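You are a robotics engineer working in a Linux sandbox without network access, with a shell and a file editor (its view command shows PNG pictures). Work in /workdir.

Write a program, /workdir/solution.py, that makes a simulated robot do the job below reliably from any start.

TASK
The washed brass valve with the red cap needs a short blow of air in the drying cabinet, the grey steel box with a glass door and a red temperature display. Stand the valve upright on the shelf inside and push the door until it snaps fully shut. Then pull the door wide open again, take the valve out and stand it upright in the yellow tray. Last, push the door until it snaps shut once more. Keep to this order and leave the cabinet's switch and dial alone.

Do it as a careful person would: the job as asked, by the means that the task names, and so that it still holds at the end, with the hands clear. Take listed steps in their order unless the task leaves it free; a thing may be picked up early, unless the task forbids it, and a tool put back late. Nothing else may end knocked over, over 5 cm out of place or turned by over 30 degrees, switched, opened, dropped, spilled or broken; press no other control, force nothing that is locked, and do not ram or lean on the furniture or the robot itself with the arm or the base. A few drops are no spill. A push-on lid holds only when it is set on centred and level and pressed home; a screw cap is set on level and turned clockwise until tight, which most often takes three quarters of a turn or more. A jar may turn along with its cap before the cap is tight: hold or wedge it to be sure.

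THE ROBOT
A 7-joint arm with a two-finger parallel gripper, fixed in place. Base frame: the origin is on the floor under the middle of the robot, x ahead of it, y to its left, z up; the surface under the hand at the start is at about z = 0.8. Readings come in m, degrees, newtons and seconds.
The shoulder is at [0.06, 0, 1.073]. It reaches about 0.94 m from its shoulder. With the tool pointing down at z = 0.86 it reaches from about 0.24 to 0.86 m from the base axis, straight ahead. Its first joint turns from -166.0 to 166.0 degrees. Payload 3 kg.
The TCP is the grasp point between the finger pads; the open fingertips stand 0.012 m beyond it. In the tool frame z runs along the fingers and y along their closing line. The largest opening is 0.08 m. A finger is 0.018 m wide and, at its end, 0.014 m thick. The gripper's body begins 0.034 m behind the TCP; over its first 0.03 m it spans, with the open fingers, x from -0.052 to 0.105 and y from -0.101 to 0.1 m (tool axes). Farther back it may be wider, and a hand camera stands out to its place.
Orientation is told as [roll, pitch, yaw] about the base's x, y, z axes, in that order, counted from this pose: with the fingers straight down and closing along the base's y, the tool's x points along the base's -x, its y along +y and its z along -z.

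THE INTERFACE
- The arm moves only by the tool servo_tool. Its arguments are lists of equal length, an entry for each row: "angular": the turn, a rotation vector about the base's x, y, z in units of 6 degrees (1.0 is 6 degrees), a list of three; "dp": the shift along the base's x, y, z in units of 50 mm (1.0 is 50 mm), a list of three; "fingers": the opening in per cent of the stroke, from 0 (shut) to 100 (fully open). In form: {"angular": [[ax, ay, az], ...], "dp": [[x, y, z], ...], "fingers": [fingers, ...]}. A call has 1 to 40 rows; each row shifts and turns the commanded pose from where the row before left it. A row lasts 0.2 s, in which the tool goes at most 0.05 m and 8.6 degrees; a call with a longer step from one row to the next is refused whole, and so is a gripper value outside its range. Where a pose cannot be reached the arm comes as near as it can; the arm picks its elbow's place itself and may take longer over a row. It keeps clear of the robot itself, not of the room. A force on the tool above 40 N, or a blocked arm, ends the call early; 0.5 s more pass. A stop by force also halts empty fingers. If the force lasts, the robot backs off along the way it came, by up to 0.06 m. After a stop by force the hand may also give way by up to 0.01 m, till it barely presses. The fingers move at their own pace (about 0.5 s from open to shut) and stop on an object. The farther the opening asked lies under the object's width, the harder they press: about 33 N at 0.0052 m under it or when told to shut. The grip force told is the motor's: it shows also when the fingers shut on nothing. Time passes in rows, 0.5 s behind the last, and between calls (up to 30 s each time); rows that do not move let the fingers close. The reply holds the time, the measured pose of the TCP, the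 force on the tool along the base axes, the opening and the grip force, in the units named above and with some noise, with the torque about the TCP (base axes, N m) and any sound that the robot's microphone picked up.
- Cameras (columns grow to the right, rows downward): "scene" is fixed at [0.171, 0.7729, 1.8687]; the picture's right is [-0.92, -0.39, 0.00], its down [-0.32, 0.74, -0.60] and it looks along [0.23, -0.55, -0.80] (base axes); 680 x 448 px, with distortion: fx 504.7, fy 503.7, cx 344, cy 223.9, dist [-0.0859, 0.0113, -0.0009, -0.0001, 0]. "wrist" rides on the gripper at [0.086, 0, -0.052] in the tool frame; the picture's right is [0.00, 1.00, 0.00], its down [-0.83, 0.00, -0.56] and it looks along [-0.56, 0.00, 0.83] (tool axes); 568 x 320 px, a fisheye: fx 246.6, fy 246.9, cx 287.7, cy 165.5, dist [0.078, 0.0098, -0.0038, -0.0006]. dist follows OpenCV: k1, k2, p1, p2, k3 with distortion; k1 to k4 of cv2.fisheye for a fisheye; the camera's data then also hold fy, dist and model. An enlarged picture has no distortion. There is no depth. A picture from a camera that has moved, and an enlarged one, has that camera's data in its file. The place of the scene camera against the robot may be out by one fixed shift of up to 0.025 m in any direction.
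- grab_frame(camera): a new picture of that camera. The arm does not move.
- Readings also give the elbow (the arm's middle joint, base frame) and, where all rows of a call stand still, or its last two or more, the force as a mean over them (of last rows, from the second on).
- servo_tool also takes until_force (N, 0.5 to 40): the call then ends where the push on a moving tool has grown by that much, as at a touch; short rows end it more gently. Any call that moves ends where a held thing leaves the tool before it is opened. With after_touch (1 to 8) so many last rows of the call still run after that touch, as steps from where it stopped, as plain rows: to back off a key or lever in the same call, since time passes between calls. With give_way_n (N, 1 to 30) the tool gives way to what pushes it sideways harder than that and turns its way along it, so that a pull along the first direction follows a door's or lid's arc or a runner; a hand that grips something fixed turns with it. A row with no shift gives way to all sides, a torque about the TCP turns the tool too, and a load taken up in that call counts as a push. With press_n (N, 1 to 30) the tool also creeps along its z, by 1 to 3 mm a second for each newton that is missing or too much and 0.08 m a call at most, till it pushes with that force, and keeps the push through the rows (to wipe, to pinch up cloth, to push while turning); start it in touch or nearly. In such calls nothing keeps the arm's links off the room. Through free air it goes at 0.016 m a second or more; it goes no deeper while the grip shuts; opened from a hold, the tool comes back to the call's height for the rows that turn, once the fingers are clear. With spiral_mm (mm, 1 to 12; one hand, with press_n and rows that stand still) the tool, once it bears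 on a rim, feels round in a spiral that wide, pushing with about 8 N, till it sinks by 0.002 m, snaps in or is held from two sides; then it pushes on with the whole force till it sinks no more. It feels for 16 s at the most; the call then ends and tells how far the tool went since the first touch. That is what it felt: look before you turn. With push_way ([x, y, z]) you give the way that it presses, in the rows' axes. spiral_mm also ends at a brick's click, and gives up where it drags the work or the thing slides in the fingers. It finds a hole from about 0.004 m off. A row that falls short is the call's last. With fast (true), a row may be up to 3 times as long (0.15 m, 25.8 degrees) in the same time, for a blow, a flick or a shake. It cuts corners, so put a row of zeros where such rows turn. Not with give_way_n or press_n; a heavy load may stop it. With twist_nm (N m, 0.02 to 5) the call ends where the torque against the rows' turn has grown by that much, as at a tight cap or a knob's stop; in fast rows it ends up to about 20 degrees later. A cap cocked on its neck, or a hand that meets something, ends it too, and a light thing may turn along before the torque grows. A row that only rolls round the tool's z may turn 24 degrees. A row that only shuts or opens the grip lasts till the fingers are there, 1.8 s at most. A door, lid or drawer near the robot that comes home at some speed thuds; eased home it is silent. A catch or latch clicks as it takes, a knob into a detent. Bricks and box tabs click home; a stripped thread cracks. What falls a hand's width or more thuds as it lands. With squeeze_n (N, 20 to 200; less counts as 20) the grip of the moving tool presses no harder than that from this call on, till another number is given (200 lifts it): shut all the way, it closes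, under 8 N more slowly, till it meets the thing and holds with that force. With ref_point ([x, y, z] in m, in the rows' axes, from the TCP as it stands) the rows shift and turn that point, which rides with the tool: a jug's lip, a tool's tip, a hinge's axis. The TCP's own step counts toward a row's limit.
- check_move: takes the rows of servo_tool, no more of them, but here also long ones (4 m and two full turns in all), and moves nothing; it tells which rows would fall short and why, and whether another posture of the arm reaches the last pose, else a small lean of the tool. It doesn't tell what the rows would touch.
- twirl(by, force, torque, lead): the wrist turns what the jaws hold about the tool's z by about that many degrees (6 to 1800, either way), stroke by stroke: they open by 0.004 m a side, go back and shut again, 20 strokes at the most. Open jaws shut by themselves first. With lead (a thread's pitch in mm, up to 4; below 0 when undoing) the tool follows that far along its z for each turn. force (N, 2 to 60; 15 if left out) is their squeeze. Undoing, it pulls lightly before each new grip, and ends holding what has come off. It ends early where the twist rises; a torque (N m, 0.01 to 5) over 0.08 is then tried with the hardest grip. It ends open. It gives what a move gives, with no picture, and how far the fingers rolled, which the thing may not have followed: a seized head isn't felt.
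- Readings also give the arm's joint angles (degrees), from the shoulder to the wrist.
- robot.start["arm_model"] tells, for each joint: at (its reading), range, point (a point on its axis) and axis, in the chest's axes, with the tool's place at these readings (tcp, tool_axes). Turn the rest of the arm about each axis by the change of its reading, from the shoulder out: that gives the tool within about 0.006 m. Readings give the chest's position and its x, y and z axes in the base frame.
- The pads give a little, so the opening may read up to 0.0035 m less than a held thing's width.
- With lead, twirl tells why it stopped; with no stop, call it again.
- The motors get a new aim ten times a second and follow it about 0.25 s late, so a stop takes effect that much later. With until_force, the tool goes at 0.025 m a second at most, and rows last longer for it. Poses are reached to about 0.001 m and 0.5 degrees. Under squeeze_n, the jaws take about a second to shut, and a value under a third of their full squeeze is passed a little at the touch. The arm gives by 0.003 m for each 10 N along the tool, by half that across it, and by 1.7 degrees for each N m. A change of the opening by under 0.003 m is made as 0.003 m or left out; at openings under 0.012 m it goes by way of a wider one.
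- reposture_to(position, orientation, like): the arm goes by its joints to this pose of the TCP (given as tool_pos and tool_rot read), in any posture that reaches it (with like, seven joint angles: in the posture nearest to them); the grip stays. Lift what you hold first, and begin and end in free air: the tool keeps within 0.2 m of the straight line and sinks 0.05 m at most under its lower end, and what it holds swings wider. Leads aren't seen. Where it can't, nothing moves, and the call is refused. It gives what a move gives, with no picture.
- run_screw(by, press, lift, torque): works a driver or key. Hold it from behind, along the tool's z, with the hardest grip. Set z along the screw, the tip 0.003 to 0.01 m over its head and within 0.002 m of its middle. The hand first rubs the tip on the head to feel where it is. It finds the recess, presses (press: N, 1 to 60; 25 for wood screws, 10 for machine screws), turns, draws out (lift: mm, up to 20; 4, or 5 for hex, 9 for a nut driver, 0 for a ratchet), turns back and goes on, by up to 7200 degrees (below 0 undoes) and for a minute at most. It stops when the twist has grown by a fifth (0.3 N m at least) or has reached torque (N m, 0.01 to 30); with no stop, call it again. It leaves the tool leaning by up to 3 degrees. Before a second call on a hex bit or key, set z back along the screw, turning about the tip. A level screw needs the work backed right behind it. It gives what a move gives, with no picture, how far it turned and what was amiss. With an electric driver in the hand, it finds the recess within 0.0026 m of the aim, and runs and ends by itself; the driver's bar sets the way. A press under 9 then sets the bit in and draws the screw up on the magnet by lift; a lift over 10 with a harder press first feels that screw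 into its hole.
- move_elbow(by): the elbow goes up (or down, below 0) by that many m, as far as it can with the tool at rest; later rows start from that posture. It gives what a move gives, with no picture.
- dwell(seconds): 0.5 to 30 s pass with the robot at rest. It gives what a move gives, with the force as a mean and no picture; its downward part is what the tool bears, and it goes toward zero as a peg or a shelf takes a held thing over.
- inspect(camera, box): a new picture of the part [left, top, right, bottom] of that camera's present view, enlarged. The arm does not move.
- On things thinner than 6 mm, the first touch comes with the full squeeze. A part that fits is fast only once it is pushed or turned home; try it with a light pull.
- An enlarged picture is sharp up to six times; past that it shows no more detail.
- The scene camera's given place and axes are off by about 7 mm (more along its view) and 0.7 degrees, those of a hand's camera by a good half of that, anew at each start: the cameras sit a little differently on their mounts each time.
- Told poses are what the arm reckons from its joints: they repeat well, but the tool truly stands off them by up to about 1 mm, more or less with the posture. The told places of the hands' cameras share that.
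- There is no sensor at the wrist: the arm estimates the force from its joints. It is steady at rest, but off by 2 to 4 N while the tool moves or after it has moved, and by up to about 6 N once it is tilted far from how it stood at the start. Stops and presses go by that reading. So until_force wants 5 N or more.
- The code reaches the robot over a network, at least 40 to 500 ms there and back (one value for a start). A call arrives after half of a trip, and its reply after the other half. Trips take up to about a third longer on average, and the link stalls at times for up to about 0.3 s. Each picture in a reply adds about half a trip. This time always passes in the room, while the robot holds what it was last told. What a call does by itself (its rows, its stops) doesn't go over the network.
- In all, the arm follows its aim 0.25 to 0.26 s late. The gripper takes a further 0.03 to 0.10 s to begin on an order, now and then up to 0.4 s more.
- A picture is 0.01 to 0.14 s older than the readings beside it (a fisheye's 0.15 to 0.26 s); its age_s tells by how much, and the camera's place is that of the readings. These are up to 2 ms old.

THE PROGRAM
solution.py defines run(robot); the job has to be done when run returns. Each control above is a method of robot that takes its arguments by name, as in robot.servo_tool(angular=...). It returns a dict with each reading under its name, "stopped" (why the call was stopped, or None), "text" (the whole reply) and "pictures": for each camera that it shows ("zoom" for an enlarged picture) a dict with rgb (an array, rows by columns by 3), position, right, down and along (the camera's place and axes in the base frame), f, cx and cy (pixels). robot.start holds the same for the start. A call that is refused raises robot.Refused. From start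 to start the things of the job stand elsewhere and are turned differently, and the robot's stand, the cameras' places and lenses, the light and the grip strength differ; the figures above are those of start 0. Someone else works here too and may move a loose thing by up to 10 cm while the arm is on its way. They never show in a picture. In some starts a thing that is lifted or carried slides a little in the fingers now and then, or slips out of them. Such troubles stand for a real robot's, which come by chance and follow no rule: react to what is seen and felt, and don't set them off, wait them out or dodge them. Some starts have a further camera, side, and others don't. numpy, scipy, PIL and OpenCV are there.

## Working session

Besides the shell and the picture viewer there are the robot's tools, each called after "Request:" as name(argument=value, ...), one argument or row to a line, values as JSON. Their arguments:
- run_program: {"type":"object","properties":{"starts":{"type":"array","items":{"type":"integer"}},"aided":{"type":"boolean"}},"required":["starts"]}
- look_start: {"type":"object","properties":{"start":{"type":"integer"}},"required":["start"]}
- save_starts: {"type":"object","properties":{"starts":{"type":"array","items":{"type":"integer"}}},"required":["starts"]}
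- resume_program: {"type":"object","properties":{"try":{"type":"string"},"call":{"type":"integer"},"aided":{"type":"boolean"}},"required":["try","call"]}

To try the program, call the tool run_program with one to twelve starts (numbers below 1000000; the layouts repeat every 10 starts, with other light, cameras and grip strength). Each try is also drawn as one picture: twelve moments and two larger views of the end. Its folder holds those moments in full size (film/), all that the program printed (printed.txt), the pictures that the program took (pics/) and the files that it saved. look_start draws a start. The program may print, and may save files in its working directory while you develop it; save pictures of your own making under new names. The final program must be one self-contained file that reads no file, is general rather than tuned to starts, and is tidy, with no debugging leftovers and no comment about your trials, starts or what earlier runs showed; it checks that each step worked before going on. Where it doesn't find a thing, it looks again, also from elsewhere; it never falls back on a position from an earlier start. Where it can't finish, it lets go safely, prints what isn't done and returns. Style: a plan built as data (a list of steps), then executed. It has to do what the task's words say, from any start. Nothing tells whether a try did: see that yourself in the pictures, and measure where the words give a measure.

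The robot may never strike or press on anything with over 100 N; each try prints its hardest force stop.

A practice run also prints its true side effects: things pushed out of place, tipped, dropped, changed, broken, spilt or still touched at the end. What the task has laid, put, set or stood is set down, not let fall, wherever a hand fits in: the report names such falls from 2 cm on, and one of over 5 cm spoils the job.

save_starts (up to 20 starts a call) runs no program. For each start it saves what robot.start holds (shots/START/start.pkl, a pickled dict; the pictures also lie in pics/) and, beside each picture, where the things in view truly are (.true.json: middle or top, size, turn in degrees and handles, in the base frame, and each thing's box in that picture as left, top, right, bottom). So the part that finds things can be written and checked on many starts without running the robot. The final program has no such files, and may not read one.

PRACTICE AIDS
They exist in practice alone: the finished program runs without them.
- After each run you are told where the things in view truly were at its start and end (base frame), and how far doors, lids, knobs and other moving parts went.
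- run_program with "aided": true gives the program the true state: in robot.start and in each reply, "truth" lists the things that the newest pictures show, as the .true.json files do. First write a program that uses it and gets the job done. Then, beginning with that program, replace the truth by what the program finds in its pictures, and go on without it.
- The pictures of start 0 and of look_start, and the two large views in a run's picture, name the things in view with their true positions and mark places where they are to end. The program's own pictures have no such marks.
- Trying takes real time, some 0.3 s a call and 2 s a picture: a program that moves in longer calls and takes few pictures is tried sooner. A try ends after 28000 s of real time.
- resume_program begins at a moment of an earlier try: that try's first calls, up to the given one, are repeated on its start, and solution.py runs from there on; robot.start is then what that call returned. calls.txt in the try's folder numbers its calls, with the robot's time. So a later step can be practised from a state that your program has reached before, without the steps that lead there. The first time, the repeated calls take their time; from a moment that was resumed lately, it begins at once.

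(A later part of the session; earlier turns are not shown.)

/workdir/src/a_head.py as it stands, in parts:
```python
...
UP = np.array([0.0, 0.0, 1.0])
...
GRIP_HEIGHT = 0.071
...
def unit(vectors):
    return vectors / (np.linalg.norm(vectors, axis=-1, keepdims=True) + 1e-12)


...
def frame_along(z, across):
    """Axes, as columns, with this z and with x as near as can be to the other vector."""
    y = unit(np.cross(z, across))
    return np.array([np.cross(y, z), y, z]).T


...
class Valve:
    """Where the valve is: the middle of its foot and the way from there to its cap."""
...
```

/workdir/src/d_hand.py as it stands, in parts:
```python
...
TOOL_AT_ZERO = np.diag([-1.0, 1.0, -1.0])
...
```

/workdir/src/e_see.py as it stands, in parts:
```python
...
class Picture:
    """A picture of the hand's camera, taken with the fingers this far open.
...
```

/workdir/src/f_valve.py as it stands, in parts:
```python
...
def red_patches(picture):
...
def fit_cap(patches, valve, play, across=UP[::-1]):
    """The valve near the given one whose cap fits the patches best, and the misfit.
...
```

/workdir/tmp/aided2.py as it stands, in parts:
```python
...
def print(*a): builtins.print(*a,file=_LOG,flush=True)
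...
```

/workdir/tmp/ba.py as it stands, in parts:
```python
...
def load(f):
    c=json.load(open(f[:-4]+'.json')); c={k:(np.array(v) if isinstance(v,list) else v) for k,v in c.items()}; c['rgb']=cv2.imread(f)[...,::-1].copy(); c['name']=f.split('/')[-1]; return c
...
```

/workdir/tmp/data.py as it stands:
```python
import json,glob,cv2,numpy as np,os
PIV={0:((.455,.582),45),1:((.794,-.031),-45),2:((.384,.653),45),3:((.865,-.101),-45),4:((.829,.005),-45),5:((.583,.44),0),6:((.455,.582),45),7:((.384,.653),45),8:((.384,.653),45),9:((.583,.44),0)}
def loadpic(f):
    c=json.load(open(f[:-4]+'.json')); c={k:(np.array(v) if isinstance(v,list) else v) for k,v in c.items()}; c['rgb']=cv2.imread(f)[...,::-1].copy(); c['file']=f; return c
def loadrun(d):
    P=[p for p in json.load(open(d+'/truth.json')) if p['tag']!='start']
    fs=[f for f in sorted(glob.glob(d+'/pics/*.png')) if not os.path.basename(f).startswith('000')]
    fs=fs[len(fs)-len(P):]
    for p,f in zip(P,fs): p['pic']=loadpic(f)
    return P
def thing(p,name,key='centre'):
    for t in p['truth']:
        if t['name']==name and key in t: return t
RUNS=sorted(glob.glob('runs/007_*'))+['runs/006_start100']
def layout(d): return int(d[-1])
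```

View /workdir/tmp/m.png

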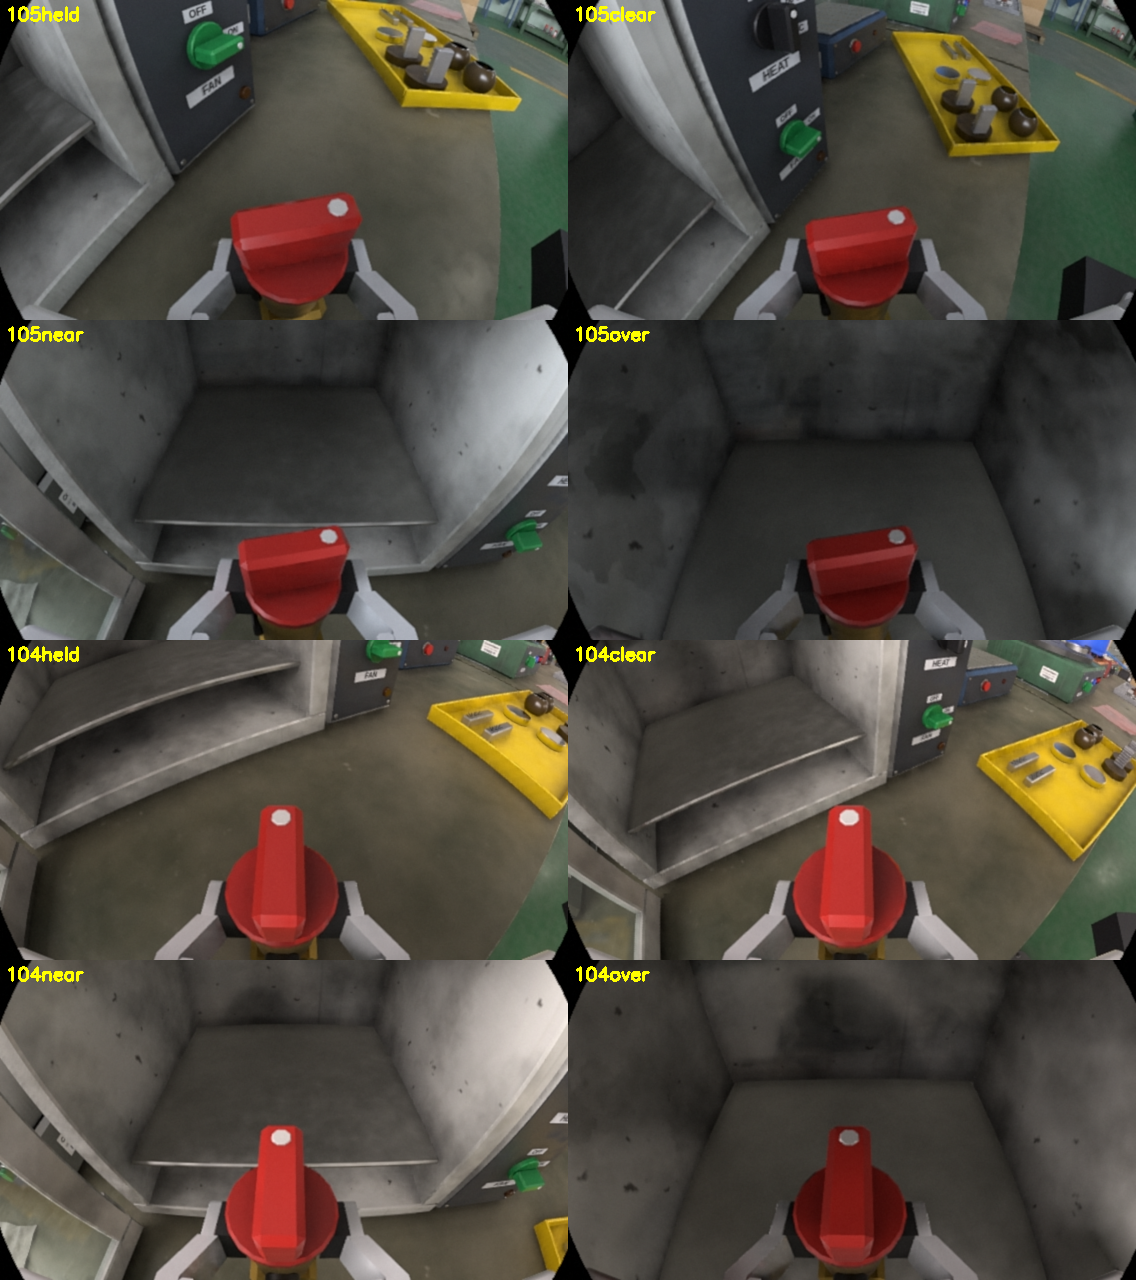

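```bash
cd /workdir && cat > tmp/v5.py <<'EOF'
import sys,time,pickle; sys.path.insert(0,'tmp')
from data import *
DEBUG=[]
for f in('a_head','b_plan','d_hand','e_see','f_valve'): exec(open(f'src/{f}.py').read())
np.set_printoptions(precision=1,suppress=True,linewidth=170)
F=pickle.load(open('tmp/fits.pkl','rb'))
for d in RUNS:
    P=loadrun(d); m=F[d][2]; out=[]
    for p in P:
        if p['tag'] in('held','clear','near','over') and p['width']>0.02:
            g=Picture(p['pic'],p['width'],m); A=Rotation.from_euler('xyz',p['tool_rot'],degrees=True).as_matrix()@TOOL_AT_ZERO; tcp=np.array(p['tool_pos'])
            fw=unit(A[:,2]*[1,1,0]); v0=Valve(tcp+0.003*A[:,2]-GRIP_HEIGHT*UP)
            pa=[q for q in red_patches(g)]
            pa=max(pa,key=lambda q:q.across)
            v,mis=fit_cap([pa],v0,(0.02,0.02,0.05,0.01,0.6),fw)
            t=thing(p,'relief valve'); cp=thing(p,'setting cap')
            if not t or not cp: continue
            ta=unit(np.array(cp['centre'])-t['centre']); tf=np.array(t['centre'])-0.045*ta
            Fr=frame_along(UP,fw)
            out.append('%s tilt %.1f/%.1f foot err %s mis %.2f'%(p['tag'],np.degrees(np.arcsin(v.axis@fw)),np.degrees(np.arcsin(ta@fw)),(v.foot-tf)@Fr*1000,mis))
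    print(d[-3:],'\n    '.join(out))
EOF
python tmp/v5.py
```

```text
101 held tilt -2.2/0.0 foot err [ 5.3 -3.3 -3.5] mis 0.47
    clear tilt -25.2/53.4 foot err [56.2 -2.9 63.7] mis 1.35
102 held tilt -1.2/-1.0 foot err [ 2.   0.  -2.4] mis 0.49
    clear tilt -1.1/0.1 foot err [ 3.   1.4 -2.7] mis 0.49
    near tilt -0.6/0.8 foot err [ 3.8 -0.7 -2.8] mis 0.44
    over tilt 0.3/0.0 foot err [ 0.4 -0.3 -3.1] mis 0.75
    held tilt 0.4/0.0 foot err [ 0.5 -0.2 -3.1] mis 1.98
    clear tilt -1.0/0.0 foot err [ 3.6 -0.  -2.3] mis 0.47
    near tilt -1.3/0.0 foot err [ 3.1 -0.9 -2.9] mis 0.61
    over tilt -0.8/0.0 foot err [ 2.8  0.  -2.9] mis 0.59
103 held tilt -2.5/0.0 foot err [ 4.2 -2.5 -1.1] mis 0.56
    clear tilt -2.5/0.0 foot err [ 4.7 -2.8 -1.1] mis 0.57
104 held tilt -6.7/-0.2 foot err [10.6 -2.1  2.1] mis 0.37
    clear tilt -6.7/0.0 foot err [10.4 -1.3  2.5] mis 0.36
    near tilt -5.3/-0.7 foot err [ 7.9 -1.5  2. ] mis 0.40
    over tilt -8.0/0.7 foot err [13.7 -1.7  2.7] mis 0.34
    held tilt -7.1/0.0 foot err [11.3 -1.   2.3] mis 0.34
    clear tilt -6.7/0.0 foot err [10.7 -1.1  2.1] mis 0.36
    near tilt 22.3/0.8 foot err [-35.   -2.3   7.5] mis 0.43
    over tilt 23.4/0.0 foot err [-37.1  -1.3   8.3] mis 0.40
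105 held tilt -2.0/0.0 foot err [ 3.5 -2.5 -0.1] mis 0.54
    clear tilt 4.7/8.1 foot err [ 7.2 -1.8 -1. ] mis 0.56
    near tilt 6.0/8.0 foot err [ 4.2 -0.7 -1. ] mis 0.43
    over tilt 4.7/8.0 foot err [ 6.3 -1.9 -1.8] mis 0.44
    held tilt -0.5/0.0 foot err [ 0.3 -1.6 -1.7] mis 0.66
    clear tilt -0.7/-0.0 foot err [ 0.3 -0.3 -1. ] mis 0.48
106 held tilt -6.3/0.0 foot err [10.2 -0.1  1.5] mis 0.45
    clear tilt -6.2/0.0 foot err [ 9.9 -0.3  1.8] mis 0.43
    near tilt -3.0/0.0 foot err [ 5.1 -1.4  0.1] mis 0.40
    over tilt -5.2/0.0 foot err [ 8.5 -1.7  1.1] mis 0.40
    held tilt -3.9/0.0 foot err [ 6.6 -1.4  0.6] mis 0.45
    clear tilt 16.9/0.0 foot err [-27.5  -1.3   4.3] mis 0.40
    near tilt -6.2/-0.5 foot err [8.9 0.3 1.1] mis 0.50
    over tilt 22.7/-1.4 foot err [-39.3  -0.6   7.3] mis 0.48
107 held tilt -1.1/-0.4 foot err [2.4 1.7 0.3] mis 0.54
    clear tilt -0.6/0.0 foot err [1.7 0.5 0.1] mis 0.58
    near tilt -0.3/0.6 foot err [ 2.1 -1.5 -0.3] mis 0.55
    over tilt -0.2/0.0 foot err [ 0.8 -0.8  0.1] mis 0.65
    held tilt 0.8/0.0 foot err [-0.6 -1.2 -0.3] mis 0.80
    clear tilt 0.1/0.0 foot err [ 0.4 -0.4 -0.2] mis 0.58
    near tilt -0.2/0.0 foot err [ 1.7 -0.9 -0.4] mis 0.62
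    over tilt -0.2/0.0 foot err [ 1.4 -0.4 -0.5] mis 0.61
108 held tilt 0.4/0.0 foot err [ 0.8  0.1 -4.3] mis 0.43
    clear tilt -0.5/0.0 foot err [ 3.1 -0.2 -4.3] mis 0.44
    near tilt -0.6/0.0 foot err [ 2.6  0.3 -4.5] mis 0.46
    over tilt 0.7/0.0 foot err [ 0.3  0.4 -5.4] mis 0.42
    held tilt -1.0/0.0 foot err [ 3.5 -0.4 -4.3] mis 0.43
    clear tilt -0.8/0.0 foot err [ 2.7  0.  -4.3] mis 0.49
    near tilt 0.5/0.3 foot err [ 1.8 -1.7 -4.9] mis 0.53
    over tilt 0.5/0.0 foot err [ 1.2 -0.8 -4.8] mis 0.51
109 held tilt -2.8/0.0 foot err [ 6.3  0.6 -1. ] mis 0.36
    clear tilt -5.7/0.0 foot err [11.3  0.1  0.4] mis 0.36
    near tilt -5.5/-1.0 foot err [ 9.5 -0.3 -0.4] mis 0.37
    over tilt -5.7/-1.0 foot err [10.1 -0.3  0.3] mis 0.41
    held tilt -0.9/0.0 foot err [ 2.3  0.2 -1.5] mis 0.45
    clear tilt -0.8/0.0 foot err [ 2.5 -0.  -1.5] mis 0.52
110 held tilt -7.3/0.0 foot err [10.8 -0.4 -0.1] mis 0.44
    clear tilt -6.4/0.0 foot err [ 9.6 -1.4 -0.6] mis 0.40
    near tilt -6.6/0.0 foot err [ 9.7 -1.1 -0.4] mis 0.41
    over tilt -5.8/0.0 foot err [ 7.9 -0.8 -1. ] mis 0.37
    held tilt -1.4/-0.8 foot err [-0.4 -1.8 -1.5] mis 0.47
100 held tilt -6.1/0.4 foot err [10.9  0.7  0.1] mis 0.41
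    clear tilt -6.0/0.0 foot err [ 9.9 -0.4 -0.1] mis 0.39
    near tilt -6.0/0.0 foot err [10.6 -0.9  0.1] mis 0.38
    over tilt -7.0/0.0 foot err [11.7 -0.7  0.4] mis 0.46
```

```bash
cd /workdir && grep -h -B1 -A1 "push on\|until\|touch" runs/007_start10[2-8]/log.txt | grep -v "^--" | cut -c1-330 | head -24; grep -h "^   x\|heard" runs/007_start104/log.txt | cut -c1-250 | head -30
```

```text
   x [-0.0313 -0.3184  0.3453] F 6.788225099390856
   x [-0.0302 -0.3184  0.3453] F 10.182337649086284
   x [-0.0292 -0.3184  0.3452] F 13.647160876900367
   x [-0.0283 -0.3186  0.3454] F 17.606958851545034
   x [-0.0264 -0.3188  0.3455] F 17.819090885900998
   x [-0.0242 -0.3188  0.3453] F 17.182694782833103
  t 104.0 [0.5882, -0.205, 1.1453] [0.0, 0.3, 18.7] F [-14.4, 8.8, 1.4] w 0.0 31.3 [-21.0, 1.2, -0.2, 106.0, -0.1, 73.1, -39.8] [([0.773, -0.194, 0.931], 0)] ['heard: click']
   x [-0.0218 -0.3188  0.3453] F 16.404877323527902
   x [-0.0199 -0.3187  0.3455] F 17.111984104714452
   x [-0.0187 -0.3187  0.3456] F 19.445436482630058
   x [-0.0185 -0.3188  0.3456] F 26.94076836320746
   x [-0.0185 -0.3188  0.3456] F 31.749094475275985
   x [-0.0302 -0.3187  0.3433] F 0.14142135623730956
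   x [-0.0293 -0.3184  0.3433] F 3.9597979746446663
   x [-0.0284 -0.3186  0.3433] F 7.0710678118654755
   x [-0.0272 -0.3183  0.3433] F 10.818733752154179
   x [-0.0261 -0.3186  0.3434] F 14.283556979968258
   x [-0.025  -0.3185  0.3434] F 17.465537495307725
   x [-0.0227 -0.3186  0.3434] F 17.324116139070416
   x [-0.021  -0.3188  0.3432] F 16.758430714121175
  t 257.5 [0.5901, -0.2069, 1.1432] [-0.3, 0.1, -21.9] F [-14.4, 9.0, 1.9] w 0.0 31.8 [-9.2, 1.6, -12.2, 105.9, 0.0, 72.6, 0.5] [([0.287, -0.271, 0.849], 0)] ['heard: click']
   x [-0.0191 -0.3188  0.3432] F 16.54629867976521
   x [-0.017  -0.3189  0.3434] F 17.819090885900998
   x [-0.0155 -0.3186  0.3434] F 19.16259377015544
   x [-0.0151 -0.3186  0.3434] F 25.526554800834365
   x [-0.0151 -0.3186  0.3434] F 33.65828278447966
```

```bash
cd /workdir && for s in 102 104 106 107 108; do grep -h -A1 "stopped in row\|stopped" runs/007_start$s/log.txt | cut -c1-420 | sed 's/\[[-0-9., ]*\] \[(/ [(/' | head -6; done; grep -h "heard" runs/007_start1*/log.txt | sed 's/.*\[\(.*heard.*\)/\1/' | sort | uniq -c; cat runs/007_start101/log.txt | tail -5 | cut -c1-300
```

```text
  t 59.5 [0.5809, 0.5958, 0.959] [-0.4, 62.6, -147.5] F [1.6, -2.1, -0.6] w 0.0291 44.4  [([0.581, 0.596, 0.931], 0)] ["stopped in row 10: the force on the tool changed by as much as was asked; the commanded pose now lies on the row's line, as far along as the tool got"]
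stopped in row 10: the force on the tool changed by as much as was asked; the commanded pose now lies on the row's line, as far along as the tool got [0.5805 0.5955 0.9579]
  t 61.5 [0.5812, 0.5957, 0.9589] [-0.4, 62.7, -147.5] F [1.4, -1.7, 1.7] w 0.08 0.0  [([0.581, 0.596, 0.931], 0)] 
--
  t 228.6 [0.6928, 0.0563, 0.8752] [0.0, 62.9, 154.9] F [0.4, -0.7, -1.7] w 0.0291 43.7  [([0.694, 0.056, 0.849], 0)] ["stopped in row 9: the force on the tool changed by as much as was asked; the commanded pose now lies on the row's line, as far along as the tool got"]
stopped in row 9: the force on the tool changed by as much as was asked; the commanded pose now lies on the row's line, as far along as the tool got [0.692  0.0548 0.8759]
  t 66.6 [0.7712, -0.1932, 0.9572] [-0.5, 75.2, 134.3] F [0.8, -1.1, -5.1] w 0.0289 41.4  [([0.773, -0.194, 0.931], 0)] ["stopped in row 11: the force on the tool changed by as much as was asked; the commanded pose now lies on the row's line, as far along as the tool got"]
stopped in row 11: the force on the tool changed by as much as was asked; the commanded pose now lies on the row's line, as far along as the tool got [ 0.7711 -0.1916  0.9575]
  t 68.3 [0.7707, -0.1933, 0.9574] [-0.6, 75.3, 134.2] F [0.9, -2.0, -0.9] w 0.0795 0.0  [([0.773, -0.194, 0.931], 0)] 
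--
  t 217.5 [0.2875, -0.2696, 0.8756] [0.2, 74.7, 40.1] F [2.6, -1.4, -3.8] w 0.0289 40.9  [([0.287, -0.271, 0.849], 0)] ["stopped in row 8: the force on the tool changed by as much as was asked; the commanded pose now lies on the row's line, as far along as the tool got"]
stopped in row 8: the force on the tool changed by as much as was asked; the commanded pose now lies on the row's line, as far along as the tool got [ 0.2875 -0.2701  0.8755]
  t 42.8 [0.6523, 0.5241, 0.9579] [-0.1, 75.0, -123.3] F [0.3, 1.5, -2.0] w 0.0298 31.6  [([0.652, 0.526, 0.931], 0)] ["stopped in row 10: the force on the tool changed by as much as was asked; the commanded pose now lies on the row's line, as far along as the tool got"]
stopped in row 10: the force on the tool changed by as much as was asked; the commanded pose now lies on the row's line, as far along as the tool got [0.6519 0.5238 0.9575]
  t 44.4 [0.6525, 0.5244, 0.9576] [-0.1, 75.1, -123.2] F [-0.1, 1.4, 0.5] w 0.0799 0.0  [([0.652, 0.526, 0.931], 0)] 
--
  t 173.8 [0.8, -0.0254, 0.8756] [-0.1, 75.0, -121.9] F [0.1, 0.1, -2.1] w 0.0298 31.4  [([0.801, -0.023, 0.849], 0)] ["stopped in row 8: the force on the tool changed by as much as was asked; the commanded pose now lies on the row's line, as far along as the tool got"]
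stopped in row 8: the force on the tool changed by as much as was asked; the commanded pose now lies on the row's line, as far along as the tool got [ 0.8005 -0.0267  0.8755]
  t 52.5 [0.5812, 0.5949, 0.9579] [-0.6, 62.9, -123.8] F [0.0, 1.0, -1.5] w 0.0291 35.2  [([0.582, 0.597, 0.931], 0)] ["stopped in row 9: the force on the tool changed by as much as was asked; the commanded pose now lies on the row's line, as far along as the tool got"]
stopped in row 9: the force on the tool changed by as much as was asked; the commanded pose now lies on the row's line, as far along as the tool got [0.581  0.5949 0.9579]
  t 54.0 [0.5813, 0.5953, 0.9572] [-0.6, 62.9, -123.8] F [1.3, 0.1, 1.4] w 0.0797 0.1  [([0.582, 0.597, 0.931], 0)] 
--
  t 198.6 [0.6551, 0.1343, 0.8765] [0.0, 63.1, 162.9] F [-1.9, 1.0, -0.8] w 0.0288 34.8  [([0.657, 0.134, 0.849], 0)] ["stopped in row 9: the force on the tool changed by as much as was asked; the commanded pose now lies on the row's line, as far along as the tool got"]
stopped in row 9: the force on the tool changed by as much as was asked; the commanded pose now lies on the row's line, as far along as the tool got [0.6557 0.1351 0.8759]
  t 41.3 [0.5805, 0.5954, 0.9581] [-0.6, 62.9, -147.5] F [-4.8, 1.4, -2.0] w 0.03 23.9  [([0.582, 0.596, 0.931], 0)] ["stopped in row 9: the force on the tool changed by as much as was asked; the commanded pose now lies on the row's line, as far along as the tool got"]
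stopped in row 9: the force on the tool changed by as much as was asked; the commanded pose now lies on the row's line, as far along as the tool got [0.5805 0.5955 0.9579]
  t 42.9 [0.5801, 0.5953, 0.9581] [-0.6, 62.9, -147.6] F [-4.1, 2.4, 1.4] w 0.0799 0.0  [([0.582, 0.596, 0.931], 0)] 
--
  t 177.7 [0.9438, -0.0469, 0.8765] [0.2, 63.1, 162.3] F [-6.4, 2.3, -2.4] w 0.03 23.6  [([0.945, -0.047, 0.849], 0)] ["stopped in row 10: the force on the tool changed by as much as was asked; the commanded pose now lies on the row's line, as far along as the tool got"]
stopped in row 10: the force on the tool changed by as much as was asked; the commanded pose now lies on the row's line, as far along as the tool got [ 0.9439 -0.0462  0.8759]
     12 'heard: click']
      1 'heard: thud', 'stopped in row 8: the held thing left the tool; the commanded pose is now the measured one']
  t 41.3 [0.5076, -0.0649, 0.967] [-1.4, 75.0, 94.9] F [-0.6, -1.6, -1.7] w 0.0302 0.0 [-16.3, 9.1, 32.8, 140.2, -76.6, 86.5, -30.4] [([0.51, -0.08, 0.881], 53)] 
   joints-pred [ 0.7 -0.1 -0.8 -0.2  0.1 -0.   0.2] pos err [0.0008 0.0002 0.001 ]
   truth clear [([0.508, -0.114, 0.85], 54, None, -33.0), ([0.684, 0.115, 0.98], None, 100.0, None), ([0.289, -0.39, 0.804], None, None, -135.0), ([0.289, -0.39, 0.812], 0, None, -135.0)]
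('near',)
  t 42.3 [0.5123, -0.0675, 0.9659] [-1.3, 75.1, 96.3] F [-0.7, -1.4, -0.6] w 0.0 25.1 [-16.5, 9.2, 32.5, 140.3, -78.1, 85.6, -30.6] [([0.488, -0.16, 0.817], 91)] ['stopped in row 1: the held thing left the tool; the commanded pose is now the measured one']
```

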